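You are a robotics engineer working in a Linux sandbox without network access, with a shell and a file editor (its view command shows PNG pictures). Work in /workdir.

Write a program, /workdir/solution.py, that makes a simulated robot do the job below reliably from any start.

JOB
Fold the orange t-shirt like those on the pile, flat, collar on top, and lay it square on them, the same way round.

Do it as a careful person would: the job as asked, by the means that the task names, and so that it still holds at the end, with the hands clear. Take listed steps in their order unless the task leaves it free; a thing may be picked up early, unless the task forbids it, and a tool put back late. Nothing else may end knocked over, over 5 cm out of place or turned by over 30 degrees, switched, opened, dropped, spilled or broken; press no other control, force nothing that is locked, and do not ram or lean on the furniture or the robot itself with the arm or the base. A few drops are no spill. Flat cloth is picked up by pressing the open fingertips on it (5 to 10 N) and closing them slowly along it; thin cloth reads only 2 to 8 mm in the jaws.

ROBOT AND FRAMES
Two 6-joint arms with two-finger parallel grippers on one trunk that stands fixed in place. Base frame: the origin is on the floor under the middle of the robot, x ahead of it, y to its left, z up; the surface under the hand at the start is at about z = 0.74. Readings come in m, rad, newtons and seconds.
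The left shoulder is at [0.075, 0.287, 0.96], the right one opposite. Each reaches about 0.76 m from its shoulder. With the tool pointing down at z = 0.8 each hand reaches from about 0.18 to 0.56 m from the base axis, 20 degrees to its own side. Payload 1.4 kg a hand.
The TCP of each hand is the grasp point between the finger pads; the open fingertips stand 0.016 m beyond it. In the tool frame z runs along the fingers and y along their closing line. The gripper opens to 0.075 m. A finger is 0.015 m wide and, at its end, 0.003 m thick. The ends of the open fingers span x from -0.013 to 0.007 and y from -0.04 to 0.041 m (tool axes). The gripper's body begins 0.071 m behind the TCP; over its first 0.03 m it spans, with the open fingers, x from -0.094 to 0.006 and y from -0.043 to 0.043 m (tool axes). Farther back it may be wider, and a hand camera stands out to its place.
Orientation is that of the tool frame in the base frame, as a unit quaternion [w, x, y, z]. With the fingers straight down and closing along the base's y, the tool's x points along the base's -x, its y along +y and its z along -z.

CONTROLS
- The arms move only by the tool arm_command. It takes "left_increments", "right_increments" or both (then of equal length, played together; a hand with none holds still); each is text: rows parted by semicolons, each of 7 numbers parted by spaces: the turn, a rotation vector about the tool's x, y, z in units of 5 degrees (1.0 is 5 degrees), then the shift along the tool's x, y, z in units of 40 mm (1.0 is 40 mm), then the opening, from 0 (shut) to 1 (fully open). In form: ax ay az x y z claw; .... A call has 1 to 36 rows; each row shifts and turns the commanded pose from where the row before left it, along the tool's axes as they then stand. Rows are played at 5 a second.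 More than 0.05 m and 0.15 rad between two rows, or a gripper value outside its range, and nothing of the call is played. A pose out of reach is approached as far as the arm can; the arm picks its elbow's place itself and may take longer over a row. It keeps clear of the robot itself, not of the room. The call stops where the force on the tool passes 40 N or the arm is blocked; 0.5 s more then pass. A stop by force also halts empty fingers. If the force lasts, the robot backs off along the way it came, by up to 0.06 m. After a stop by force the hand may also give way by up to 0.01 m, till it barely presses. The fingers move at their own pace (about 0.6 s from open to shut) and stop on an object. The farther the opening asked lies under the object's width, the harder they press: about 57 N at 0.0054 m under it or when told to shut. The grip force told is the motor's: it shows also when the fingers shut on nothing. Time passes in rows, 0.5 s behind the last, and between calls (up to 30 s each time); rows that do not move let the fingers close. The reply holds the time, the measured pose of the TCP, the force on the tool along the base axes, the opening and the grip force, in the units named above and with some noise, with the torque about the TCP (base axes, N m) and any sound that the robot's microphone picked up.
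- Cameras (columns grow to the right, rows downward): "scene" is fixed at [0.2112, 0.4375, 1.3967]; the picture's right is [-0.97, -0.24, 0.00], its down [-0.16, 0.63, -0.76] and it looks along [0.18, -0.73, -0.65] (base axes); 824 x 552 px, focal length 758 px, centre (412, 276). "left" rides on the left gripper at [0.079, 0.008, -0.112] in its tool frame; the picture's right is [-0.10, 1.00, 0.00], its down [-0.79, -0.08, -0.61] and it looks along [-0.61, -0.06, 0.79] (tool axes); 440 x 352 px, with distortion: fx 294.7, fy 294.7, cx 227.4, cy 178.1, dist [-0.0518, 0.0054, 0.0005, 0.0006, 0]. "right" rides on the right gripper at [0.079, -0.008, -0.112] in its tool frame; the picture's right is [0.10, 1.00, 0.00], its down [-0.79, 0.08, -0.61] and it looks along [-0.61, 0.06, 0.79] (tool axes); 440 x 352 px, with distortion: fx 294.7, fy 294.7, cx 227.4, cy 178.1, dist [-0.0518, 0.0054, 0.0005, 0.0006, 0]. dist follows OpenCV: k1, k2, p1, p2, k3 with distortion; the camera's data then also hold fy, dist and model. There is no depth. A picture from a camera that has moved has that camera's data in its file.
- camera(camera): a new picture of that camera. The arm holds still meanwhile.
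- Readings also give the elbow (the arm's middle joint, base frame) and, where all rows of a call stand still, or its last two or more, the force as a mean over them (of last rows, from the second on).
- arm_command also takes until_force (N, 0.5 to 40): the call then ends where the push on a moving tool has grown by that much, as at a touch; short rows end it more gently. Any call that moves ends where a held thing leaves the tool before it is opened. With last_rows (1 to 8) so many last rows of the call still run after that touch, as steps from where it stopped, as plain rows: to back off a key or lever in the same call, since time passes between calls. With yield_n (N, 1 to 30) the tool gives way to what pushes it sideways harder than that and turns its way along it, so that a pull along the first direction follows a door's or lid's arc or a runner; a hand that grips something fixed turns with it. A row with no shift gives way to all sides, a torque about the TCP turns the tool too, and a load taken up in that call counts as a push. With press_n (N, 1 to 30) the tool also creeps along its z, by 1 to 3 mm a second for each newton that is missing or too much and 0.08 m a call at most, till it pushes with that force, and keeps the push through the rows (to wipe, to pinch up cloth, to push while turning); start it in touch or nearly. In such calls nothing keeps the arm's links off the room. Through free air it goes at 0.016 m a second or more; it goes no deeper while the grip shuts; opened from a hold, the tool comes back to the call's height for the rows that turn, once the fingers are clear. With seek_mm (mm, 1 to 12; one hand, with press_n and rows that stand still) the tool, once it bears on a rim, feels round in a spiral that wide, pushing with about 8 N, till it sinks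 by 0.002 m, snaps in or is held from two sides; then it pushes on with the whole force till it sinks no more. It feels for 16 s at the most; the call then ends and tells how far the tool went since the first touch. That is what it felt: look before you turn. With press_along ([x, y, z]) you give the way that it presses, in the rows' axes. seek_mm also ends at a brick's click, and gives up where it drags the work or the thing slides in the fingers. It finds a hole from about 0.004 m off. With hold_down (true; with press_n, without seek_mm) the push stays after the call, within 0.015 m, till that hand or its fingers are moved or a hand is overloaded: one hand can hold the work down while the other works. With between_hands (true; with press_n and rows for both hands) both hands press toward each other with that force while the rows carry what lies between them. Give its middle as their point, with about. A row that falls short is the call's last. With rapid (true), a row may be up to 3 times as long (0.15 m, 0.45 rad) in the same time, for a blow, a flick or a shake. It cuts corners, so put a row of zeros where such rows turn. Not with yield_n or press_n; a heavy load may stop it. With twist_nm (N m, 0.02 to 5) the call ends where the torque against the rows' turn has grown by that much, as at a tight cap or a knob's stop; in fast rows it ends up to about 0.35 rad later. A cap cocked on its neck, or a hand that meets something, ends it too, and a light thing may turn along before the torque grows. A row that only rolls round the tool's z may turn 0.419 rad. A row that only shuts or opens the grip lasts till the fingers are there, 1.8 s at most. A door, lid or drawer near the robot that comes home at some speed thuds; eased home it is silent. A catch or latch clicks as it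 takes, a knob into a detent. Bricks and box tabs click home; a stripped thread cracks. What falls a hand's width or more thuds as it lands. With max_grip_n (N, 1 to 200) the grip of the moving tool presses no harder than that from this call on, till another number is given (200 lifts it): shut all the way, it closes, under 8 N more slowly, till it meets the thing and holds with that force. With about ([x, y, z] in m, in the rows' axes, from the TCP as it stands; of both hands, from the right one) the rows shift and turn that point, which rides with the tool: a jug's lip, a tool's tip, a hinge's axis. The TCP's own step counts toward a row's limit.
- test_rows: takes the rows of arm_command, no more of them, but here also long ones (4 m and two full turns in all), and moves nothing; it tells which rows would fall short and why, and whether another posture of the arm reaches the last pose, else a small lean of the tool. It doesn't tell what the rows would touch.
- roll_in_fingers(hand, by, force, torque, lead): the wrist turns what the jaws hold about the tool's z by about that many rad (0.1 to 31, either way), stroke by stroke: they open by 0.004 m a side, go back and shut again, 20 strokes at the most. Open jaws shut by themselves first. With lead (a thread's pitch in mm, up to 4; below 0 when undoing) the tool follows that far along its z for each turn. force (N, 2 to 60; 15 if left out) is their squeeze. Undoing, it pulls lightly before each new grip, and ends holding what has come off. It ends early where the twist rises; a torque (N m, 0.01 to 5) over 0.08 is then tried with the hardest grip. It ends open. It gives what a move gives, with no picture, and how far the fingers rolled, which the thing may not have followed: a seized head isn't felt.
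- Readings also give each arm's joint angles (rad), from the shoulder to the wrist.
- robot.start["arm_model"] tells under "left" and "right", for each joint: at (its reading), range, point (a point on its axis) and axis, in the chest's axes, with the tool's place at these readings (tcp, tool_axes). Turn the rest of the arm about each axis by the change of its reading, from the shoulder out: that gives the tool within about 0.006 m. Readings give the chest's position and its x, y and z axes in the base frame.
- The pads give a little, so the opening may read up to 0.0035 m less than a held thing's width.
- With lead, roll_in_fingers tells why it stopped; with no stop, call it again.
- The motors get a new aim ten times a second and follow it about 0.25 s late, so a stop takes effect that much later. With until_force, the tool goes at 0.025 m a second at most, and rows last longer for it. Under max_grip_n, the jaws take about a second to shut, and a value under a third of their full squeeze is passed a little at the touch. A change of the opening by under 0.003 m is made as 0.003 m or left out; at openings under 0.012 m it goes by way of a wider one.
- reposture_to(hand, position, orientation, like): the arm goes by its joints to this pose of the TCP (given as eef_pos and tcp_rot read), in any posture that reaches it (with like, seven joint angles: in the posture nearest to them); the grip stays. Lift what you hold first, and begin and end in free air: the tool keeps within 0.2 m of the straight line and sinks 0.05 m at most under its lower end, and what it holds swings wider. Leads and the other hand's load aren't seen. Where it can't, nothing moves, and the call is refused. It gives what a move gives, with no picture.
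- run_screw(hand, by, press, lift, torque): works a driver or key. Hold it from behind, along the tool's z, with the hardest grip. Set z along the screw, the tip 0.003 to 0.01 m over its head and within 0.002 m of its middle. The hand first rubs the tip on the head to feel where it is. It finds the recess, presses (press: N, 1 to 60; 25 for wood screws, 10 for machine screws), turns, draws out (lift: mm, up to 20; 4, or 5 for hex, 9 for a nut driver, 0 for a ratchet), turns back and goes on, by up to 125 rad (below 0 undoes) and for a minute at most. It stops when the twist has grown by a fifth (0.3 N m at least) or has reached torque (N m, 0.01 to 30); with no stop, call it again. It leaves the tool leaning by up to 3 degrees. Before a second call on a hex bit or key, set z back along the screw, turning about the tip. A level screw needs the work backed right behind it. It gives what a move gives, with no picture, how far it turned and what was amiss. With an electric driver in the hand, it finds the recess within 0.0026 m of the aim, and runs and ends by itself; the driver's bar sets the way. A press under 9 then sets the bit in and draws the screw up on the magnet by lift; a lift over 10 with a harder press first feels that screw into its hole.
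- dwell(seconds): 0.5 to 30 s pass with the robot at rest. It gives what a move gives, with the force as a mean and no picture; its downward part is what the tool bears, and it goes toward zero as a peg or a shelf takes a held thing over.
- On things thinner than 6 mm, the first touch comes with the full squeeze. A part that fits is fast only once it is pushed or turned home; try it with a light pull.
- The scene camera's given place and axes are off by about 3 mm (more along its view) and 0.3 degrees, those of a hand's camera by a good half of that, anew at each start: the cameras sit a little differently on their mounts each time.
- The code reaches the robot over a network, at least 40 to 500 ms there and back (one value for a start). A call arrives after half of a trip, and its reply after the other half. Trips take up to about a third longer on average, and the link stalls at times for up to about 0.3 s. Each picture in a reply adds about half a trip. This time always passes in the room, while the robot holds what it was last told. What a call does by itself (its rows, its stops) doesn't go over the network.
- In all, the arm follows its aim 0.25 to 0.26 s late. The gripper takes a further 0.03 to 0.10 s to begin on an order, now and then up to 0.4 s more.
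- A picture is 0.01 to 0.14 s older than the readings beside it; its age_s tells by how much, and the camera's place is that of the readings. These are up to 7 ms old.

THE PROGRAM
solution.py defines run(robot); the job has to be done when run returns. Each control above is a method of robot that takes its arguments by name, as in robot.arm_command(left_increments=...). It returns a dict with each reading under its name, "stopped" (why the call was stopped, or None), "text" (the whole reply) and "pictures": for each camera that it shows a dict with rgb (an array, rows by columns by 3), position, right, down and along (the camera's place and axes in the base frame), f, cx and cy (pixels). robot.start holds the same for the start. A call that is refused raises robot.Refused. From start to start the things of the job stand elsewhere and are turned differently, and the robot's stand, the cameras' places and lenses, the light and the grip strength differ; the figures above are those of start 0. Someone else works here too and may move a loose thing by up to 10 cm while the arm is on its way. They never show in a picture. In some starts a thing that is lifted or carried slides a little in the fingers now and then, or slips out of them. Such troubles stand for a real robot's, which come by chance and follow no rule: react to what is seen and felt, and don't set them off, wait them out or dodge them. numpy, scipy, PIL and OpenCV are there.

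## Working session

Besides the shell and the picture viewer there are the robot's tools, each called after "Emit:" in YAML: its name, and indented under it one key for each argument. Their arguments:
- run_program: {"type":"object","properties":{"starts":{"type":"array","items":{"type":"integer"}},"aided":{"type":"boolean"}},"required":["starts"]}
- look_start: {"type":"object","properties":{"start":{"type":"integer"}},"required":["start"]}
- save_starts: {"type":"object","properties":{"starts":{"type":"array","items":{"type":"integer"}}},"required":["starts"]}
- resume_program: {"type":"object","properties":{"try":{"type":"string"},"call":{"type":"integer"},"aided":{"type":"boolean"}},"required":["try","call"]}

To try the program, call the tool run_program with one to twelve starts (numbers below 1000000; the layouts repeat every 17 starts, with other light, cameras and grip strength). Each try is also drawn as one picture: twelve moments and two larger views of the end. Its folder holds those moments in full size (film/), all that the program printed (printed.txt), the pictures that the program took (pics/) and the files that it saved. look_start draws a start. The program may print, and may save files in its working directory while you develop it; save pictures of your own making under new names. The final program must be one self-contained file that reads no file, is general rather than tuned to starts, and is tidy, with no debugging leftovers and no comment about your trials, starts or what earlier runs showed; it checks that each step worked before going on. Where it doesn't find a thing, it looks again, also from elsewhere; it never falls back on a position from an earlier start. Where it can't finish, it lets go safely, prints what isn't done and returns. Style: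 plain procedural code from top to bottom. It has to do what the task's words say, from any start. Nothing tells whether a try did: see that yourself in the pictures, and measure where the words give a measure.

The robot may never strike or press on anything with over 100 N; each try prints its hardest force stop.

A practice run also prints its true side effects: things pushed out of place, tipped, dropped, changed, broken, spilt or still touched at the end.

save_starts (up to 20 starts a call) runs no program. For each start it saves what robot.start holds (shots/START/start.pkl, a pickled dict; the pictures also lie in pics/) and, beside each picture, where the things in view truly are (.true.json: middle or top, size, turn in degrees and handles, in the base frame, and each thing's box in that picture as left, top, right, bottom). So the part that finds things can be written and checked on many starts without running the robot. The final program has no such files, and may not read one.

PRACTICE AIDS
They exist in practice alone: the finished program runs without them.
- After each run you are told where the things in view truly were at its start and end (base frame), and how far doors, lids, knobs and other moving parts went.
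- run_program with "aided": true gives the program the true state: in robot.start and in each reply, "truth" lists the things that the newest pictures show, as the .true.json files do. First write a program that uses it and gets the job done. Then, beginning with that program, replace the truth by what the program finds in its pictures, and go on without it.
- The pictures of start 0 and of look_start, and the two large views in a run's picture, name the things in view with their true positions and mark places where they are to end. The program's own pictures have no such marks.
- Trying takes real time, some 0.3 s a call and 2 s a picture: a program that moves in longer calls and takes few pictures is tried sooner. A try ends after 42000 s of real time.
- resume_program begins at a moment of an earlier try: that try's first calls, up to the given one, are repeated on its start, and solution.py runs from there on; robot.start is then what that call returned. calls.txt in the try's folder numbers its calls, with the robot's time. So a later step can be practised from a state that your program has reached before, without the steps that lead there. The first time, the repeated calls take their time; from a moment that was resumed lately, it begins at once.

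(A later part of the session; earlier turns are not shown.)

```bash
cd /workdir/dev; cat src/b_see.py; cat src/dbg.py
```

```text
# ---------------------------------------------------------------- seeing

# Half the outline of a t-shirt that lies flat: along it from the hem, and across from its middle.
HALF_SHIRT = [(0, 0.1825), (0.296, 0.1825), (0.279, 0.22), (0.378, 0.281), (0.387, 0.275), (0.455, 0.153),
              (0.487, 0.07), (0.499, 0.057), (0.487, 0.03), (0.484, 0)]
SHIRT = np.array([(a, -b) for a, b in HALF_SHIRT] + HALF_SHIRT[-2::-1])[::-1]
CLOTH = TABLE + 0.003
# The left side is folded in deeper toward the hem, by this slope, as that flap unrolls a little on the way to the pile.
TAPER = {1: 0.05, -1: 0.0}
GRID = np.stack(np.meshgrid(np.arange(0, 1.001, 0.01), np.arange(-0.8, 0.801, 0.01), indexing="ij"), -1)


def orthonormal(matrix):
    u, _, v = np.linalg.svd(matrix)
    return u @ v


def project(view, points, pose):
    local = (points - pose[0]) @ pose[1]
    depth = np.maximum(local[..., 2], 1e-3)
    x, y = local[..., 0] / depth, local[..., 1] / depth
    k1, k2, p1, p2, k3 = view["dist"]
    r = np.minimum(x * x + y * y, 2.5)
    radial = 1 + k1 * r + k2 * r ** 2 + k3 * r ** 3
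    x, y = x * radial + 2 * p1 * x * y + p2 * (r + 2 * x * x), y * radial + p1 * (r + 2 * y * y) + 2 * p2 * x * y
    return np.stack([x, y], -1) * view["lens"].diagonal()[:2] + view["lens"][:2, 2]


def rays(view, pixels):
    flat = cv2.undistortPoints(pixels.astype(float).reshape(-1, 1, 2), view["lens"], view["dist"]).reshape(-1, 2)
    return np.c_[flat, np.ones(len(flat))]


def on_plane(directions, pose, height):
    """Where rays of a camera meet a level plane, and how far off that is."""
    directions = directions @ pose[1].T
    distance = (height - pose[0][2]) / np.minimum(directions[:, 2], -0.05)
    return (pose[0] + distance[:, None] * directions)[:, :2], distance


def make_view(name, picture):
    """A picture with its lens, its camera's place as read, and the pixels that the own gripper or the stand hides."""
    axes = orthonormal(np.array([picture["right"], picture["down"], picture["along"]]).T)
    view = {"name": name, "rgb": picture["rgb"], "pose": (np.array(picture["position"]), axes),
            "lens": np.array([[picture["f"], 0, picture["cx"]], [0, picture.get("fy", picture["f"]), picture["cy"]],
                              [0, 0, 1.0]]),
            "dist": np.array(picture.get("dist", np.zeros(5)), float)}
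    hidden = np.zeros(view["rgb"].shape[:2], np.uint8)
    if name in HANDS:
        position, axes = view["hand"] = read_pose(name)
        half = gap_of(name) / 2
        parts = [[[0.008, s * (half - 0.001), 0.018], [0.008, s * (half + 0.004), 0.018],
                  [-0.013, s * (half - 0.001), 0.018], [0.008, s * (half + 0.029), -0.066],
                  [0.008, s * (half - 0.001), -0.07], [-0.06, s * (half - 0.001), -0.06]] for s in (-1, 1)]
        parts.append([[x, y, z] for x in (0.008, -0.094) for y in (-0.062, 0.062) for z in (-0.064, -0.09)])
        for part in parts:
            corners = project(view, position + np.array(part) @ axes.T, view["pose"])
            cv2.fillConvexPoly(hidden, cv2.convexHull(corners.astype(np.int32)), 1)
        hidden = cv2.dilate(hidden, np.ones((13, 13), np.uint8))
    hidden[:3], hidden[-3:], hidden[:, :3], hidden[:, -3:] = 1, 1, 1, 1
    pixels = np.indices(hidden.shape)[::-1, ::4, ::4]
    stand = on_plane(rays(view, pixels.reshape(2, -1).T), camera_pose(view), STAND_TOP)[0][:, 0] < STAND_FRONT + 0.004
    stand = cv2.resize(stand.reshape(pixels.shape[1:]).astype(np.uint8), hidden.shape[::-1])
    view["hidden"] = (hidden | stand) > 0
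    return view


def take_view(name):
    return make_view(name, state["robot"].camera(camera=name)["pictures"][name])


def camera_pose(view, offsets=None, error=np.zeros(6)):
    """The camera's true place and axes; error turns and shifts it further, about the TCP for a hand."""
    position, axes = view["pose"]
    pivot, rotation, shift = position, turn(error[:3]), error[3:]
    if "hand" in view:
        pivot = view["hand"][0]
        place, tool_axes = shifted(view["name"], *view["hand"], (offsets or state["offsets"])[view["name"]])
        rotation, shift = rotation @ tool_axes @ view["hand"][1].T, shift + place - pivot
    return pivot + shift + rotation @ (position - pivot), rotation @ axes


def balanced(rgb):
    """Red, green and blue of a picture, scaled so that its grey parts are neutral."""
    smooth = cv2.GaussianBlur(rgb, (0, 0), 0.9) + 4.0
    sample = smooth[::4, ::4].reshape(-1, 3)
    sample = np.vstack([sample / sample[:, 1:2], np.ones(3)])
    grey = sample[(np.abs(np.log(sample[:, 0])) < 0.24) & (np.abs(np.log(sample[:, 0] / sample[:, 2])) < 0.45)]
    return np.moveaxis(smooth / np.median(grey, 0), -1, 0)


def orange(rgb):
    red, green, blue_ = balanced(rgb)
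    return (red > 1.24 * green) & (red > 1.36 * blue_)


def blue(rgb):
    red, _, blue_ = balanced(rgb)
    return (blue_ > 1.32 * red) & (blue_ > 35)


def pixels_of(view, points):
    """The rows and columns at which a view has these points, and whether it shows them."""
    pose = camera_pose(view)
    pixels = np.clip(project(view, points, pose), 0, np.array(view["hidden"].shape[::-1]) - 1).astype(int)
    where = pixels[..., 1], pixels[..., 0]
    return where, ~view["hidden"][where] & (unit(points - pose[0]) @ pose[1][:, 2] > 0.6)


def votes_for(views, colour, height):
    """For each centimetre of the table: 1 where the views show the colour, -1 where they do not, 0 where none sees."""
    points = np.concatenate([GRID, np.full((*GRID.shape[:2], 1), height)], -1)
    found, seen = np.zeros(GRID.shape[:2]), np.zeros(GRID.shape[:2])
    for view in views:
        where, shown = pixels_of(view, points)
        found, seen = found + (shown & colour(view["rgb"])[where]), seen + shown
    return (2 * found - seen) / np.maximum(seen, 1)


def search(votes, outline, yaws):
    """The frame, with one of these yaws, at which the outline gathers most votes, and their area in square metres."""
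    best = []
    for yaw in np.radians(yaws):
        stamp = np.zeros((121, 121))
        corners = placed(outline, np.array([60, 60, yaw, 100]))
        cv2.fillPoly(stamp, [np.round(corners[:, ::-1]).astype(np.int32)], 1)
        score = cv2.filter2D(votes, -1, stamp, borderType=cv2.BORDER_CONSTANT)
        at = np.unravel_index(score.argmax(), score.shape)
        best.append((score[at] * 1e-4, *GRID[at], yaw))
    area, *frame = max(best)
    return np.r_[frame, 1], area


def edges_of(view, mask, every=4):
    """Rays to points on the mask's outline that nothing hides, and rays to a step farther along it."""
    mask = cv2.morphologyEx(mask.astype(np.uint8), cv2.MORPH_OPEN, np.ones((3, 3), np.uint8))
    lines = [c[:, 0] for c in cv2.findContours(mask, cv2.RETR_EXTERNAL, cv2.CHAIN_APPROX_NONE)[0]
             if cv2.contourArea(c) > 150]
    if not lines:
        return np.zeros((0, 3)), np.zeros((0, 3))
    pixels = np.vstack(lines)
    along = unit(np.vstack([np.roll(line, -4, 0) - np.roll(line, 4, 0) for line in lines]))
    chosen = np.flatnonzero(~view["hidden"][pixels[:, 1], pixels[:, 0]])[::every]
    if not len(chosen):
        return np.zeros((0, 3)), np.zeros((0, 3))
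    return rays(view, pixels[chosen] + 0.5), rays(view, pixels[chosen] + 0.5 + along[chosen])


def nearest_sides(points, along, outline):
    """For edge points, the nearest side of the outline that runs their way, and the distance to it."""
    sides = np.roll(outline, -1, 0) - outline
    offsets = points[:, None] - outline
    share = np.clip((offsets * sides).sum(-1) / (sides * sides).sum(-1), 0, 1)
    distance = np.linalg.norm(offsets - share[..., None] * sides, axis=-1) + 0.2 * (along @ unit(sides).T > -0.75)
    return distance.argmin(1), distance.min(1)


def fit_edges(edge_sets, model, spread, height=CLOTH, reach=0.04):
    """Fit parameters, with these prior spreads about zero, so that the edges lie on an outline.

    model(x) gives the cameras' poses and the outline. Returns x and each edge point's distance from the outline.
    """
    x = np.zeros(len(spread))
    for tolerance in np.r_[np.geomspace(reach, 0.002, 8), 0.002, 0.002]:
        poses, outline = model(x)
        matches = []
        for (first, second), pose in zip(edge_sets, poses):
            points, distance = on_plane(first, pose, height)
            side, miss = nearest_sides(points, unit(on_plane(second, pose, height)[0] - points), outline)
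            matches.append((side, miss, 1 / (1 + (miss / tolerance) ** 2) / (0.003 + 0.012 * distance)))

        def residuals(values):
            poses, outline = model(values)
            normals = unit(np.roll(outline, -1, 0) - outline) @ np.array([[0, -1], [1, 0]])
            parts = [((on_plane(edges[0], pose, height)[0] - outline[side]) * normals[side]).sum(1) * weight
                     for edges, pose, (side, _, weight) in zip(edge_sets, poses, matches)]
            return np.concatenate(parts + [values / spread])

        now = residuals(x)
        slopes = np.stack([(residuals(x + 1e-5 * e) - now) / 1e-5 for e in np.eye(len(x))], 1)
        x = x - np.linalg.lstsq(slopes, now, rcond=None)[0]
    return x, [miss for _, miss, _ in matches]


def look_pose(hand, target):
    """A pose from which the hand's camera looks down on target from as high and as straight as it can."""
    mount = orthonormal(np.array([[-0.1 * SIDE[hand], 1, 0], [-0.79, -0.08 * SIDE[hand], -0.61],
                                  [-0.61, -0.06 * SIDE[hand], 0.79]]).T)
    yaw, height, back, aside = (a.ravel() for a in np.meshgrid(
        np.radians(np.arange(-150, 151, 15)), np.arange(1.25, 0.99, -0.03), np.arange(-0.1, 0.21, 0.05),
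        np.arange(-0.18, 0.19, 0.06)))
    ahead = np.c_[np.cos(yaw), np.sin(yaw), 0 * yaw]
    camera = np.r_[target[:2], 0] + height[:, None] * UP - back[:, None] * ahead + aside[:, None] * np.cross(UP, ahead)
    along = unit(np.r_[target[:2], TABLE] + 0.16 * (height - TABLE)[:, None] * ahead - camera)
    down = unit(ahead - along * (ahead * along).sum(1, keepdims=True))
    axes = np.stack([np.cross(down, along), down, along], -1) @ mount.T
    places = camera - axes @ np.array([0.079, 0.008 * SIDE[hand], -0.112])
    angles = joints(hand, places, axes)[0]
    faults, _ = strains(hand, places, axes, OPEN)
    good = (faults < -0.004).all(1) & (np.abs(angles[:, 3:]) < [1.42, 1.4, 1.93]).all(1)
    good &= (places[:, 0] > 0.2) & (places[:, 2] > 0.88)
    if not good.any():
        raise Trouble(f"the {hand} hand cannot look at {np.round(target, 2)}")
    best = np.where(good, height - 2 * (back ** 2 + aside ** 2) - 0.011 * np.abs(yaw), -9).argmax()
    return places[best], axes[best], OPEN


def look_at(hand, target):
    travel({hand: look_pose(hand, target)})
    return take_view(hand)


def look_with_both(target):
    """A picture from high above with each hand's camera."""
    views = []
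    for hand in HANDS:
        park([OTHER[hand]])
        views.append(look_at(hand, target))
    park()
    return views


def share_on(misses, tolerance=0.006):
    return float(np.mean(np.r_[np.concatenate(misses), 1] < tolerance))


def calibrate(views, frame):
    """Refine the flat shirt's frame, and learn from it how far the joints stand off their readings."""
    edge_sets = [edges_of(view, orange(view["rgb"]), 5) for view in views]
    spread = [0.05, 0.05, 0.2, 0.01] + 2 * [0.01, 0.007, 0.012, 0.04, 0.04, 0.05]
    for view in views:
        spread += [0.006] * 3 + [0.002 if "hand" in view else 0.003] * 3

    def offsets_of(x):
        return {"left": SAG + x[4:10], "right": SAG + x[10:16]}

    def model(x):
        poses = [camera_pose(view, offsets_of(x), error) for view, error in zip(views, x[16:].reshape(-1, 6))]
        return poses, placed(SHIRT, frame + x[:4])

    x, misses = fit_edges(edge_sets, model, np.array(spread))
    return frame + x[:4], offsets_of(x), misses


def flat_outline(shape):
    return SHIRT


def strip_outline(shape):
    """The shirt with its sides folded in: shape holds changes of its half widths and of its ends."""
    sides = [[(along, s * (0.107 + width - TAPER[s] * (0.45 - along)))
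              for along, width in zip((end, 0.24, 0.474 + shape[8]), widths)]
             for s, widths, end in ((1, shape[:3], shape[6]), (-1, shape[3:6], shape[7]))]
    neck = [(along + shape[8], across) for along, across in HALF_SHIRT[6:]]
    return np.array(sides[0] + neck + [(a, -b) for a, b in neck[-2::-1]] + sides[1][::-1])


def half_outline(shape):
    """The shirt with its left side folded in."""
    return np.vstack([strip_outline(shape)[:3], SHIRT[6:]])


def folded_outline(shape):
    """A folded shirt about its middle, the collar ahead: shape holds changes of length, width and taper."""
    length, width, taper = 0.117 + shape[0] / 2, 0.104 + shape[1] / 2, shape[2] / 2
    half = [(-length, width - taper), (0, width), (length, width)]
    return np.array(half + [(a, -b) for a, b in half[::-1]])


# For each form of the shirt: its outline, the spreads of its shape values and the height of its edges.
FORMS = {"flat": (flat_outline, [], CLOTH),
         "half": (half_outline, [0.015] * 6 + [0.005, 0.005, 0.004], TABLE + 0.005),
         "strip": (strip_outline, [0.015] * 6 + [0.01] * 3, TABLE + 0.006),
         "folded": (folded_outline, [0.02, 0.02, 0.01], TABLE + 0.012)}


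def fit_form(views, form, frame, colour=orange, raised=0.0):
    """Refine a form's frame and shape from the colour's edges in the views."""
    outline_of, spread, height = FORMS[form]
    edge_sets = [edges_of(view, colour(view["rgb"]), 4) for view in views]
    first = 3 + len(spread)
    spread = [0.03, 0.03, 0.15] + spread + ([0.005] * 3 + [0.002] * 3) * len(views)

    def model(x):
        poses = [camera_pose(view, error=error) for view, error in zip(views, x[first:].reshape(-1, 6))]
        return poses, placed(outline_of(x[3:first]), frame + np.r_[x[:3], 0])

    x, misses = fit_edges(edge_sets, model, np.array(spread), height + raised, 0.03)
    found = {"form": form, "frame": frame + np.r_[x[:3], 0], "outline": outline_of(x[3:first]),
             "match": share_on(misses)}
    (note if colour is orange else log)("fit", form, found["frame"][:2], round(np.degrees(found["frame"][2]), 1), x[3:first].round(3), round(found["match"], 2))  #D
    return found


def search_form(votes, form, yaws):
    outline_of, spread, _ = FORMS[form]
    return search(votes, outline_of(np.zeros(len(spread))), yaws)


import time, pickle, copy, base64
np.set_printoptions(precision=3, suppress=True, linewidth=170)
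LOG=[]; SNAP={}; T0=time.time(); TXT=[]; TRUTH={}
def log(*a): TXT.append(' '.join(str(k) for k in a))
def note(*a):
    log('##',*a)
    if a[0] in ('EXC','!!','off'): print(f"[{state['robot'].n}]",*a)
def snap(): return copy.deepcopy({k:v for k,v in state.items() if k not in('robot','reply')})
class Spy:
    def __init__(s,robot,n=0): s.r=robot; s.start=robot.start; s.Refused=robot.Refused; s.n=n
    def __getattr__(s,name):
        def call(**k):
            import sys
            SNAP[s.n]=(SNAP.get(s.n,(snap(),))[0],snap())
            r=getattr(s.r,name)(**k); s.n+=1; SNAP[s.n]=(snap(),None)
            f=sys._getframe(1); tags=[]
            while f and len(tags)<4 and f.f_code.co_name not in ('run','_run'): tags.append(f.f_code.co_name); f=f.f_back
            tag='<'.join(t for t in tags if t not in ('move','take_view','job'))
            LOG.append((s.n,tag,{k:v for k,v in r.items() if k!='pictures'},state['command'].copy())); TRUTH.update({t['name']:t for t in r.get('truth',[])})
            if name=='arm_command':
                for h in HANDS:
                    if h+'_increments' in k:
                        c=state['command'][h]; p=np.array(r[h+'_eef_pos']); w,x,y,z=r[h+'_tcp_rot']; R=Rotation.from_quat([x,y,z,w]).as_matrix()
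                        log(f"[{s.n}] {tag} t={r['t']:.1f} w={time.time()-T0:.0f} n={k[h+'_increments'].count(';')+1} {h[0]} tip={tip_of((p,R,r[h+'_finger_gap'])).round(3)} err={((p-c[0])*1000).round()} F={np.round(r[h+'_ft_force'])} gap={r[h+'_finger_gap']} gf={r[h+'_finger_force']:.0f}")
                extra=[l for l in r['text'].split('\n') if not l.startswith(('left_','right_','chest','t:','left j','right j','stops so far'))]
                if extra: note('!!',extra)
            else: log(f"[{s.n}] {tag} {name} {k} w={time.time()-T0:.0f}")
            return r
        return call
VIEWS={}
_make_view=make_view
def make_view(name,picture):
    v=_make_view(name,picture); VIEWS[state['robot'].n]=v; return v
def dump():
    pickle.dump(LOG,open('log.pkl','wb')); SNAP['end']=snap(); pickle.dump(SNAP,open('state.pkl','wb')); open('log.txt','w').write('\n'.join(TXT)+'\n')
    pickle.dump({n:{k:x for k,x in v.items() if k!='rgb'}|{'hidden':np.packbits(v['hidden'])} for n,v in VIEWS.items()},open('views.pkl','wb'))
RESUME=None; _run=run
def after(): pass
def job(): lay_on_pile(state['shirt'],state['table'])
def run(robot):
    spy=Spy(robot,RESUME[0] if RESUME else 0)
    try:
        if RESUME:
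            begin(spy); state.update(pickle.loads(base64.b64decode(RESUME[1]))); job()
        else: _run(spy)
        after()
    except Exception as e:
        import traceback; note('EXC',repr(e),[f'{f.name}:{f.lineno}' for f in traceback.extract_tb(e.__traceback__)[1:]])
        if type(robot).__name__=='Fake': raise
    finally: dump()
def show(cam='scene'):
    take_view(cam); log('    ',[(k['name'][7:11],k['centre'],k['yaw']+90,k['tilt']) for k in TRUTH.values() if 'yaw' in k], [(k['corners'],k['top_z'],k.get('own_corners'),k.get('neck')) for k in TRUTH.values() if 'corners' in k])
def inspect(frame,hand='left',z=0.79,dirs=(0,60,120,180,270)):
    mount = orthonormal(np.array([[-0.1 * SIDE[hand], 1, 0], [-0.79, -0.08 * SIDE[hand], -0.61],[-0.61, -0.06 * SIDE[hand], 0.79]]).T)
    for d in dirs:
        dd,el,r,roll=(a.ravel() for a in np.meshgrid(np.radians(d+np.degrees(frame[2])+np.arange(-30,31,10)),np.radians(np.arange(15,56,5)),[0.24,0.28,0.32],np.radians(np.arange(0,360,15))))
        off=np.c_[np.cos(dd)*np.cos(el),np.sin(dd)*np.cos(el),np.sin(el)]; cam=np.r_[frame[:2],z]+r[:,None]*off; along=-off
        down=unit(-UP+along*along[:,2:]); down=down*np.cos(roll)[:,None]+np.cross(along,down)*np.sin(roll)[:,None]
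        axes=np.stack([np.cross(down,along),down,along],-1)@mount.T; places=cam-axes@np.array([0.079,0.008*SIDE[hand],-0.112])
        f,b=strains(hand,places,axes,OPEN); ang=joints(hand,places,axes)[0]
        good=(f<-0.004).all(1)&(np.abs(ang[:,3:])<[1.42,1.4,1.93]).all(1)&(places[:,0]>0.2)&((b[0][...,2]-b[1]).min(1)>0.84)&((b[0][...,1]+b[1]).max(1)<max(0.62,frame[1]+0.2))
        if not good.any(): log('no inspect',d); continue
        k=np.where(good,-el-0.5*np.abs(wrapped(dd-np.radians(d)-frame[2]))-0.1*np.abs(wrapped(roll)),-99).argmax()
        p,R,g=aim_of(hand)
        travel({hand:(np.r_[frame[:2]-[0.05,0],1.0],tool(0,20),OPEN)}); travel({hand:(places[k],axes[k],OPEN)}); take_view(hand)
B0={}
def tell(label,cam='left'):
    cam and take_view(cam); b=[k for k in TRUTH.values() if 'blue' in k['name']]; o=[k for k in TRUTH.values() if 'corners' in k]
    if not b or not o: return
    b,o=b[0],o[0]; b0=B0.setdefault('b',b); fr=np.r_[b0['centre'][:2],np.radians(b0['yaw']+90),1]; f=lambda p:(within(p,fr)*1000).round().astype(int).tolist()
    C=[f(c)+[round((c[2]-0.74)*1000)] for c in o['corners']]; m=np.mean(C,0); C.sort(key=lambda c:np.arctan2(c[1]-m[1],c[0]-m[0]))
    t=f"{label} blue {f(b['centre'])} {b['yaw']-b0['yaw']:.0f} {C} sep {np.linalg.norm(np.subtract(*o['own_corners'][:2]))*1e3:.0f} top {o['top_z']}"; print(t if label=='end' else f"{label} {o['top_z']}" if label=='top' else t[:t.index('[[')]+t[t.index('sep'):t.index('top')],end='\n' if label=='end' else '; '); log('TELL',t)
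```

```bash
cd /workdir/dev; cat src/a_arm.py; ls ../runs | sed 's/_start.*//' | uniq -c | tail -45 | tr '\n' ' '
```

```text
"""Fold the orange t-shirt and lay it square on the pile.

Both hands fold in its left side, its right side and its upper half. The left hand then slides it beside the pile,
turned the pile's way round, draws it on to the pile and pats it flat. A look after each step tells what comes next.
"""
from contextlib import suppress

import cv2
import numpy as np
from scipy.linalg import block_diag
from scipy.spatial.transform import Rotation

HANDS = ("left", "right")
SIDE = {"left": 1, "right": -1}
OTHER = {"left": "right", "right": "left"}
TABLE = 0.74
PILE_TOP = TABLE + 0.041
OPEN = 0.075
UP = np.array([0.0, 0.0, 1.0])

state = {}


class Trouble(Exception):
    """A step has failed; the text tells what is not done."""


# ---------------------------------------------------------------- geometry

def turn(vector):
    return Rotation.from_rotvec(vector).as_matrix()


def heading(degrees):
    return np.array([np.cos(np.radians(degrees)), np.sin(np.radians(degrees)), 0.0])


def bearing(vector):
    return np.degrees(np.arctan2(vector[1], vector[0]))


def wrapped(angle):
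    return (angle + np.pi) % (2 * np.pi) - np.pi


def unit(vector):
    return vector / (np.linalg.norm(vector, axis=-1, keepdims=True) + 1e-12)


def tool(yaw, tilt=0.0, toward=None):
    """Fingers down and closing across the heading yaw; their tips lean by tilt toward a heading."""
    axis = heading((yaw if toward is None else toward) - 90)
    return turn(np.radians(tilt) * axis) @ turn(np.radians(yaw) * UP) @ np.diag([-1.0, 1.0, -1.0])


def placed(outline, frame):
    """An outline's points on the table for a frame (x, y, yaw in rad, scale)."""
    c, s = np.cos(frame[2]), np.sin(frame[2])
    return frame[:2] + frame[3] * np.asarray(outline) @ np.array([[c, s], [-s, c]])


def within(points, frame):
    """Points on the table as along and across a frame."""
    return placed(np.asarray(points)[..., :2] - frame[:2], np.array([0, 0, -frame[2], 1]))


def blend(a, b, share):
    return a @ turn(share * Rotation.from_matrix(a.T @ b).as_rotvec())


# ---------------------------------------------------------------- the arms' build

UPPER_ARM, FOREARM, FOREARM_BEND = 0.264, 0.2523, 0.2409
WRIST, HAND_LENGTH, HAND_OFFSET = 0.074, 0.1664, 0.0439
# Balls that stand for the hand: x, y, z (tool axes), radius, and the way that they follow the opening.
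HAND_BALLS = np.array([[x, s * y, z, radius, s * follows] for s in (-1, 1) for x, y, z, radius, follows in (
    (0.003, 0.002, 0.011, 0.01, 0.5), (-0.002, 0.018, -0.02, 0.012, 0.5), (-0.062, 0.023, -0.057, 0.008, 0.5),
    (-0.004, 0.051, -0.053, 0.014, 0), (-0.085, 0.051, -0.068, 0.012, 0))]
    + [[-0.05, 0, -0.11, 0.028, 0], [-0.046, 0, -0.17, 0.036, 0],
       [0.089, 0, -0.125, 0.012, 0], [0.028, 0, -0.115, 0.013, 0]])
FINGERTIPS = [0, 5]
SAG = np.array([0, 0.01, 0, 0.025, 0, 0])
STAND_FRONT, STAND_TOP = 0.163, 0.864
WALL_RANGE = 0.56, 0.69


def shoulder(hand):
    return np.array([0.06, 0.3 * SIDE[hand], 0.96])


def joints(hand, position, axes):
    """Joint angles for tool poses, and how far the elbow has to stretch."""
    x, y, z = axes[..., 0], axes[..., 1], axes[..., 2]
    wrist = position - HAND_LENGTH * z - HAND_OFFSET * x - shoulder(hand)
    swing = np.arctan2(wrist[..., 1], wrist[..., 0])
    c, s = np.cos(swing), np.sin(swing)
    pitch = np.arctan2(-z[..., 2], z[..., 0] * c + z[..., 1] * s)
    yaw = np.arcsin(np.clip(z[..., 1] * c - z[..., 0] * s, -1, 1))
    back = np.stack([np.sin(pitch) * c, np.sin(pitch) * s, np.cos(pitch)], -1)
    roll = np.arctan2((y * back).sum(-1), -(x * back).sum(-1))
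    out = np.hypot(wrist[..., 0], wrist[..., 1]) - 0.02 - WRIST * np.cos(pitch)
    high = wrist[..., 2] + WRIST * np.sin(pitch)
    stretch = np.hypot(out, high)
    span, rise = np.clip(stretch, 0.05, UPPER_ARM + FOREARM - 1e-6), np.arctan2(high, out)
    upper = rise + np.arccos(np.clip((UPPER_ARM ** 2 + span ** 2 - FOREARM ** 2) / (2 * UPPER_ARM * span), -1, 1))
    fore = rise - np.arccos(np.clip((FOREARM ** 2 + span ** 2 - UPPER_ARM ** 2) / (2 * FOREARM * span), -1, 1))
    fore = fore - FOREARM_BEND
    return np.stack([swing, np.pi / 2 - upper, upper - fore, pitch + fore, yaw, roll], -1), stretch


def links_of(hand, angles):
    """The places of shoulder, elbow and wrist, the way the wrist points, and the normal of the arm's plane."""
    swing, lift, elbow, pitch = (angles[..., k, None] for k in range(4))
    out = np.cos(swing) * [1, 0, 0] + np.sin(swing) * [0, 1, 0]
    upper = np.pi / 2 - lift
    fore = upper - elbow
    ways = [np.cos(a) * out + np.sin(a) * UP for a in (upper, fore + FOREARM_BEND, fore - pitch)]
    root = shoulder(hand) + 0.02 * out
    bend = root + UPPER_ARM * ways[0]
    return root, bend, bend + FOREARM * ways[1], ways[2], np.cross(UP, out)


def tool_pose(hand, angles):
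    """Tool poses for joint angles."""
    _, _, wrist, way, across = links_of(hand, angles)
    yaw, roll = angles[..., 4, None], angles[..., 5, None]
    back = np.cross(way, across)
    z = np.cos(yaw) * way + np.sin(yaw) * across
    x = -np.cos(roll) * back + np.sin(roll) * np.cross(back, z)
    return wrist + WRIST * way + HAND_LENGTH * z + HAND_OFFSET * x, np.stack([x, np.cross(z, x), z], -1)


def balls_of(hand, position, axes, gap):
    """Centres and radii of balls that fill the hand and the arm, for true poses, as the controller sees them."""
    angles = joints(hand, position - state["local"][hand], axes)[0] - state["offsets"][hand]
    position, axes = tool_pose(hand, angles)
    local = HAND_BALLS[:, :3] + np.multiply.outer(gap, HAND_BALLS[:, 4:] * [0, 1, 0])
    root, bend, wrist, way, across = links_of(hand, angles)
    arm = [(wrist, 0.03), (wrist + WRIST * way + 0.063 * np.cross(way, across), 0.036), (bend, 0.07)]
    arm += [(bend + f * (wrist - bend), 0.045) for f in (0.25, 0.5, 0.75)]
    arm += [(bend + f * (root - bend), 0.045) for f in (0.25, 0.5)]
    centres = np.concatenate([position[..., None, :] + np.einsum("...ij,...kj->...ki", axes, local),
                              np.stack([centre for centre, _ in arm], -2)], -2)
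    return centres, np.r_[HAND_BALLS[:, 3], [radius for _, radius in arm]]


def overlaps(a, b):
    """By how many metres each pair from two sets of balls is closer than it should be."""
    apart = np.linalg.norm(a[0][..., :, None, :] - b[0][..., None, :, :], axis=-1)
    return (0.018 + a[1][:, None] + b[1] - apart).reshape(*apart.shape[:-2], -1)


def shifted(hand, position, axes, offsets):
    """The pose that results when the joints stand off by these angles."""
    angles = joints(hand, position, axes)[0]
    (p0, r0), (p1, r1) = tool_pose(hand, angles), tool_pose(hand, angles + offsets)
    return position + p1 - p0, r1 @ np.swapaxes(r0, -1, -2) @ axes


def strains(hand, position, axes, gap):
    """By how many metres true poses overstep the arm's reach, its joints' ends, the stand, table, pile and wall."""
    angles, stretch = joints(hand, position - state["local"][hand], axes)
    angles = angles - state["offsets"][hand]
    centres, radii = balls = balls_of(hand, position, axes, gap)
    front, top = centres[..., 0] - STAND_FRONT - 0.004, centres[..., 2] - STAND_TOP - 0.009
    stand = np.where((front > 0) & (top > 0), np.hypot(front, top), np.maximum(front, top))
    table = np.delete(TABLE - 0.004 + radii - centres[..., 2], FINGERTIPS, -1)
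    if "pile" in state:
        beyond = np.abs(within(centres[..., :len(HAND_BALLS), :], state["pile"]["frame"])) - state["pile"]["outline"][2]
        beyond = np.concatenate([beyond, centres[..., :len(HAND_BALLS), 2:] - PILE_TOP], -1)
        clear = np.linalg.norm(np.maximum(beyond, 0), axis=-1) + np.minimum(beyond.max(-1), 0)
        wall = np.clip(state["pile"]["frame"][1] + 0.19, *WALL_RANGE)
        table = np.concatenate([table, HAND_BALLS[:, 3] - 0.004 - clear, centres[..., 1] + radii - wall], -1)
    reach = np.stack([0.19 - stretch, stretch - 0.508, 0.2 * (-1.2 - angles[..., 1])], -1)
    return np.concatenate([reach, 0.2 * (np.abs(angles[..., 3:]) - [1.5, 1.45, 2.0]), radii - stand, table], -1), balls


def tcp_for(tip, axes, gap=0.0):
    """The TCP that puts the middle between the fingertips over tip, their lowest corner at its height."""
    lever = axes @ np.array([-0.003, 0, 0.016])
    lever[..., 2] -= 0.01 * np.abs(axes[..., 2, 0]) + (gap / 2 + 0.002) * np.abs(axes[..., 2, 1])
    return tip - lever


def tip_of(pose):
    return pose[0] - tcp_for(np.zeros(3), pose[1], pose[2])


def plan(goals, weights=None, smooth=1.0):
    """Poses for each hand's list of (tip, axes, gap) goals, turned no more than reach and room call for.

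    A hand's weights tell how much a turn about the vertical, the tool's x and the tool's y is shunned.
    """
    hands, count = list(goals), max(len(path) for path in goals.values())
    tips, wanted, gaps = ({hand: np.array([path[min(k, len(path) - 1)][part] for k in range(count)])
                           for hand, path in goals.items()} for part in range(3))
    size = 3 * len(hands)

    def poses_of(turns):
        poses, shape = {}, (*turns.shape[:-1], 3, 3)
        for k, hand in enumerate(hands):
            yaw, lean, tilt = (turn((turns[..., 3 * k + i, None] * axis).reshape(-1, 3)).reshape(shape)
                               for i, axis in enumerate((UP, [1, 0, 0], [0, 1, 0])))
            axes = yaw @ wanted[hand] @ lean @ tilt
            poses[hand] = tcp_for(tips[hand], axes, gaps[hand]), axes, gaps[hand]
        return poses

    def faults_of(turns):
        faults, balls = zip(*[strains(hand, *pose) for hand, pose in poses_of(turns).items()])
        return np.concatenate(faults + ((overlaps(*balls),) if len(balls) == 2 else ()), -1)

    prior = np.kron(np.eye(count), np.diag(np.ravel([(weights or {}).get(hand, (1, 1, 1)) for hand in hands]) ** 2))
    steps = np.kron(np.diff(np.eye(count), axis=0), np.eye(size))
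    prior = prior + smooth ** 2 * steps.T @ steps
    turns = np.zeros((count, size))
    for round_ in range(45):
        faults = faults_of(turns + 1e-4 * np.eye(size + 1, size, -1)[:, None])
        softness = 0.0012 + 0.01 * 0.85 ** round_
        costs = 0.15 * np.logaddexp(0, faults / softness)
        slopes = (costs[1:] - costs[0]) / 1e-4
        normal = prior + block_diag(*np.einsum("ink,jnk->nij", slopes, slopes))
        step = -np.linalg.solve(normal, prior @ turns.ravel() + np.einsum("ink,nk->ni", slopes, costs[0]).ravel())
        turns += 0.6 * step.reshape(count, size) / max(1, np.abs(step).max() / 0.25)
    worst = faults_of(turns).max(-1)
    if worst.max() > 0.004:
        places = ", ".join(f"{hand} hand at {tips[hand][worst.argmax()].round(2)}" for hand in hands)
        raise Trouble(f"out of reach: {places}")
    return {hand: list(zip(*poses)) for hand, poses in poses_of(turns).items()}


# ---------------------------------------------------------------- moving

def read_pose(hand):
    w, x, y, z = state["reply"][hand + "_tcp_rot"]
    return np.array(state["reply"][hand + "_eef_pos"]), Rotation.from_quat([x, y, z, w]).as_matrix()


def gap_of(hand):
    return state["reply"][hand + "_finger_gap"]


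def true_pose(hand):
    position, axes = shifted(hand, *read_pose(hand), state["offsets"][hand])
    return position + state["local"][hand], axes, gap_of(hand)


def to_command(hand, pose):
    position, axes = shifted(hand, pose[0] - state["local"][hand], pose[1], -state["offsets"][hand])
    return position + state["push"][hand], axes, pose[2]


def aim_of(hand):
    """The true pose that the hand was last sent to."""
    position, axes, gap = state["command"][hand]
    position, axes = shifted(hand, position - state["push"][hand], axes, state["offsets"][hand])
    return position + state["local"][hand], axes, gap


def rows_between(a, b, step):
    angle = Rotation.from_matrix(a[1].T @ b[1]).magnitude()
    return max(1, int(np.ceil(max(np.linalg.norm(b[0] - a[0]) / step, angle / 0.145) - 0.02)))


def move(paths, step=0.04):
    """Lead the hands through their lists of true poses (TCP, axes, gap), in step with each other."""
    length = max(len(path) for path in paths.values())
    poses = {hand: [state["command"][hand]] for hand in paths}
    for k in range(length):
        goals = {hand: to_command(hand, path[min(k, len(path) - 1)]) for hand, path in paths.items()}
        count = max(rows_between(poses[hand][-1], goals[hand], step) for hand in paths)
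        for hand, b in goals.items():
            a = poses[hand][-1]
            poses[hand] += [(a[0] + (b[0] - a[0]) * f, blend(a[1], b[1], f), a[2] + (b[2] - a[2]) * f)
                            for f in np.arange(1, count + 1) / count]
    for first in range(0, len(next(iter(poses.values()))) - 1, 36):
        parts = {hand: poses[hand][first:first + 37] for hand in paths}
        rows = {hand + "_increments": ";".join(map(row_text, part, part[1:])) for hand, part in parts.items()}
        state["command"] |= {hand: part[-1] for hand, part in parts.items()}  #D
        reply = state["reply"] = state["robot"].arm_command(**rows)
        state["command"] |= {hand: part[-1] for hand, part in parts.items()}
        short = max(np.linalg.norm(read_pose(hand)[0] - state["command"][hand][0]) for hand in paths)
        if reply["stopped"] or ("out of reach" in reply["text"] and short > 0.02):
            for hand in paths:
                state["command"][hand] = (*read_pose(hand), state["command"][hand][2])
            raise Trouble(f"the arm fell short of its way ({reply['stopped'] or 'out of reach'})")


def row_text(a, b):
    angles = np.degrees(Rotation.from_matrix(a[1].T @ b[1]).as_rotvec()) / 5
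    shift = a[1].T @ (b[0] - a[0]) / 0.04
    return " ".join(f"{value:.5f}" for value in (*angles, *shift, np.clip(b[2] / OPEN, 0, 1)))


def travel(goals):
    """Take empty hands to these poses by evenly turning joints, keeping them off the table."""
    paths = {}
    for hand, goal in goals.items():
        state["local"][hand], state["push"][hand] = np.zeros(3), np.zeros(3)
        start = aim_of(hand)
        a, b = joints(hand, *start[:2])[0], joints(hand, *goal[:2])[0]
        positions, axes = tool_pose(hand, a + (b - a) * np.linspace(0, 1, 121)[1:-1, None])
        positions[:, 2] = np.maximum(positions[:, 2], min(start[0][2], goal[0][2], 0.9))
        paths[hand] = [start] + [(p, r, goal[2]) for p, r in zip(positions, axes)] + [goal]
    keep = [0]
    for k in range(1, 120):
        if any(rows_between(path[keep[-1]], path[k + 1], 0.045) > 1 for path in paths.values()):
            keep.append(k)
    move({hand: [path[k] for k in keep[1:] + [120]] for hand, path in paths.items()}, 0.048)


def parked(hand):
    return np.array([0.3, 0.45 * SIDE[hand], 0.95]), tool(20 * SIDE[hand], 15), OPEN


def park(hands=HANDS):
    away = [hand for hand in hands if np.linalg.norm(aim_of(hand)[0] - parked(hand)[0]) > 0.03]
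    if away:
        travel({hand: parked(hand) for hand in away})


def begin(robot):
    state.update(robot=robot, reply=robot.start, offsets={}, local={}, push={}, command={}, repeats=0)
    for hand in HANDS:
        state["offsets"][hand] = SAG.copy()
        state["local"][hand], state["push"][hand] = np.zeros(3), np.zeros(3)
        state["command"][hand] = (*read_pose(hand), min(gap_of(hand), OPEN))

      1 044       1 045      12 046       1 047       1 048       1 049       1 050       1 051       1 052       1 053       1 054       1 055       1 056       1 057       1 058      12 059       1 060      12 061       1 062       1 063       1 064      12 065       1 066       1 067       1 068       1 069      12 070      12 071      12 072      10 073       1 074       1 075      12 076       1 077       1 078      12 079       5 080       1 081       1 082       1 083       6 084       1 085       1 086       1 087      12 088 
```

```bash
cd /workdir/runs; for d in 07[0-9]_* 08[0-7]_*; do [ -f $d/log.txt ] && { e=$(grep 'TELL end' $d/log.txt | tail -1 | cut -c10-); s=$(grep '## off slide' $d/log.txt | tail -1 | cut -c14-); [ -n "$e" ] && echo "$d s=$s $e"; }; done | sed 's/, /,/g'
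```

```text
070_start22 s= blue [0,0] 0 [[-124,-91,53],[102,-110,44],[106,92,57],[-97,110,54]] sep 44 top 0.822
070_start33 s= blue [-6,23] 2 [[-114,-98,55],[105,-90,27],[98,101,43],[-90,101,62]] sep 130 top 0.835
070_start34 s= blue [0,0] 0 [[-102,-99,44],[96,-114,34],[101,95,43],[-99,103,58]] sep 58 top 0.83
070_start35 s= blue [-2,10] 2 [[-116,-92,55],[107,-100,25],[85,104,69],[-97,98,50]] sep 37 top 0.827
070_start36 s= blue [-6,20] 2 [[-122,-104,58],[103,-104,25],[95,91,51],[-103,87,48]] sep 66 top 0.826
070_start40 s= blue [0,0] 0 [[-105,-93,47],[120,-86,48],[94,96,76],[-106,85,54]] sep 26 top 0.829
070_start42 s= blue [0,1] 0 [[-115,-93,66],[109,-83,54],[83,117,58],[-101,100,65]] sep 32 top 0.82
070_start44 s= blue [-4,13] 3 [[-100,-101,43],[121,-84,31],[78,105,76],[-109,91,59]] sep 54 top 0.827
070_start46 s= blue [0,0] 0 [[-122,-90,46],[103,-102,46],[76,104,50],[-116,90,65]] sep 20 top 0.82
070_start47 s= blue [0,0] 0 [[-125,-78,65],[84,-116,55],[103,97,59],[-95,111,58]] sep 31 top 0.831
070_start48 s= blue [-13,46] 8 [[-105,-90,30],[104,-89,26],[106,97,50],[-111,93,48]] sep 29 top 0.82
070_start49 s= blue [-8,25] 3 [[-93,-104,45],[124,-71,25],[95,112,53],[-114,86,58]] sep 73 top 0.824
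071_start22 s= blue [-2,8] 1 [[-110,-93,59],[120,-99,41],[98,106,72],[-84,109,66]] sep 58 top 0.822
071_start33 s= blue [0,0] 0 [[-88,-110,50],[95,-93,58],[110,83,49],[-104,81,55]] sep 46 top 0.83
071_start34 s= blue [-1,2] 1 [[-103,-102,65],[120,-101,39],[115,85,53],[-94,99,58]] sep 47 top 0.823
071_start35 s= blue [0,0] 0 [[-126,-89,69],[106,-113,43],[110,69,53],[-86,96,44]] sep 49 top 0.832
071_start36 s= blue [-5,15] 1 [[-104,-87,52],[92,-81,44],[86,109,45],[-108,113,46]] sep 66 top 0.833
071_start40 s= blue [0,0] 0 [[-105,-109,47],[102,-117,38],[85,75,45],[-102,88,57]] sep 95 top 0.832
071_start42 s= blue [-2,9] 1 [[-109,-92,50],[113,-104,37],[116,73,40],[-94,97,60]] sep 21 top 0.819
071_start44 s= blue [0,0] 0 [[-95,-119,43],[134,-86,34],[55,108,83],[-114,90,53]] sep 71 top 0.829
071_start46 s= blue [-2,7] 0 [[-102,-96,58],[123,-96,32],[94,106,50],[-109,95,59]] sep 75 top 0.824
071_start47 s= blue [0,0] 0 [[-100,-105,55],[88,-110,39],[96,102,44],[-103,98,58]] sep 49 top 0.832
071_start48 s= blue [0,6] 2 [[-93,-90,48],[118,-54,42],[95,124,42],[-101,107,46]] sep 140 top 0.833
071_start49 s= blue [-6,16] 0 [[-85,-94,47],[133,-42,26],[105,125,47],[-104,104,66]] sep 59 top 0.827
072_start22 s= blue [-4,13] 1 [[-110,-101,46],[94,-126,40],[109,89,65],[-98,100,63]] sep 86 top 0.821
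072_start33 s= blue [-6,20] 3 [[-99,-107,57],[95,-106,29],[104,110,52],[-101,95,50]] sep 89 top 0.829
072_start34 s= blue [0,0] 0 [[-106,-90,67],[105,-106,44],[94,115,66],[-86,111,54]] sep 66 top 0.829
072_start35 s= blue [0,0] 0 [[-121,-97,49],[105,-107,44],[89,102,75],[-93,94,49]] sep 56 top 0.826
072_start36 s= blue [0,0] 0 [[-119,-92,45],[106,-99,50],[97,88,48],[-105,99,46]] sep 48 top 0.827
072_start40 s= blue [-6,17] 1 [[-101,-107,41],[98,-122,22],[94,103,43],[-97,93,60]] sep 75 top 0.834
072_start42 s= blue [-9,27] 4 [[-110,-98,63],[105,-87,33],[84,118,57],[-95,92,54]] sep 42 top 0.822
072_start44 s= blue [0,0] 0 [[-112,-93,57],[100,-119,47],[94,96,62],[-84,98,44]] sep 47 top 0.832
072_start46 s= blue [-7,19] 0 [[-89,-117,68],[103,-115,22],[82,110,49],[-105,86,50]] sep 98 top 0.826
072_start47 s= blue [0,0] 0 [[-115,-87,48],[107,-89,43],[96,92,81],[-108,104,55]] sep 44 top 0.828
072_start48 s= blue [-4,18] 3 [[-108,-87,56],[122,-77,50],[101,106,51],[-107,106,51]] sep 34 top 0.825
072_start49 s= blue [0,1] 0 [[-93,-99,55],[110,-96,52],[97,101,44],[-104,92,47]] sep 64 top 0.826
073_start54 s= blue [-4,8] 0 [[-118,-84,53],[104,-101,44],[103,104,69],[-105,108,51]] sep 72 top 0.828
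073_start55 s= blue [0,0] 0 [[-104,-97,55],[101,-108,48],[103,94,47],[-102,94,54]] sep 59 top 0.829
073_start58 s= blue [0,0] 0 [[-108,-99,54],[117,-97,43],[92,86,43],[-110,93,57]] sep 57 top 0.823
073_start60 s= blue [-7,20] 2 [[-93,-97,53],[133,-50,25],[81,138,37],[-111,96,46]] sep 91 top 0.829
073_start62 s= blue [0,0] 0 [[-104,-95,54],[100,-96,56],[92,110,41],[-111,97,60]] sep 64 top 0.824
073_start71 s= blue [-5,27] 5 [[-88,-86,65],[130,-102,9],[90,121,84],[-113,114,57]] sep 152 top 0.827
073_start72 s= blue [-5,14] 1 [[-107,-102,48],[122,-87,37],[99,110,43],[-105,92,55]] sep 71 top 0.829
073_start75 s= blue [-14,60] 14 [[-74,-66,62],[143,-40,6],[111,153,40],[-103,124,55]] sep 96 top 0.823
073_start77 s= blue [-8,16] 1 [[-99,-96,45],[131,-66,36],[91,109,44],[-98,98,47]] sep 53 top 0.83
073_start79 s= blue [0,0] 0 [[-109,-114,55],[122,-95,37],[88,113,40],[-109,100,56]] sep 76 top 0.827
075_start75 s= blue [0,0] 0 [[-120,-58,63],[69,-102,42],[115,98,61],[-62,84,60]] sep 90 top 0.833
076_start48 s=0.003 blue [0,3] 1 [[-109,-81,45],[105,-88,58],[99,102,43],[-108,108,56]] sep 36 top 0.82
076_start54 s=0.001 blue [0,0] 0 [[-123,-81,52],[86,-115,52],[98,94,58],[-118,111,47]] sep 61 top 0.814
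076_start55 s=0.004 blue [0,0] 0 [[-102,-93,53],[108,-86,57],[106,104,50],[-111,94,49]] sep 62 top 0.82
076_start58 s=0.019 blue [-8,21] 3 [[-107,-89,54],[104,-99,45],[101,112,53],[-110,100,57]] sep 66 top 0.812
076_start60 s=0.014 blue [-11,14] -1 [[-109,-102,44],[108,-90,40],[82,109,75],[-114,96,45]] sep 59 top 0.817
076_start62 s=0.006 blue [0,4] 1 [[-126,-86,53],[102,-77,51],[73,120,51],[-148,103,45]] sep 59 top 0.81
076_start66 s=0.016 blue [-6,29] 7 [[-90,-93,54],[126,-74,31],[81,130,57],[-113,92,53]] sep 48 top 0.816
076_start71 s=0.004 blue [0,0] 0 [[-120,-113,46],[90,-123,32],[93,95,50],[-109,76,50]] sep 78 top 0.825
076_start72 s=0.013 blue [-4,13] 1 [[-106,-92,42],[107,-114,32],[103,102,45],[-106,95,50]] sep 67 top 0.822
076_start75 s=0.0 blue [0,0] 0 [[-113,-89,52],[124,-79,48],[72,119,37],[-109,97,48]] sep 41 top 0.817
076_start77 s=0.018 blue [-10,24] 3 [[-102,-99,41],[94,-112,30],[93,108,66],[-102,100,58]] sep 82 top 0.815
076_start79 s=0.033 blue [-10,32] 4 [[-107,-96,50],[104,-85,41],[76,134,47],[-114,103,57]] sep 74 top 0.816
077_start62 s= blue [4,3] -1 [[-125,-83,54],[104,-82,50],[80,116,51],[-135,106,48]] sep 60 top 0.814
078_start62 s= blue [4,3] -1 [[-103,-102,54],[123,-98,38],[102,98,51],[-116,86,59]] sep 61 top 0.811
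086_start108 s=0.004 blue [0,0] 0 [[-108,-88,49],[119,-99,36],[108,88,54],[-106,85,55]] sep 49 top 0.816
087_start107 s=0.033 blue [-14,34] 2 [[-124,-67,58],[82,-101,40],[105,121,48],[-99,129,56]] sep 43 top 0.819
```

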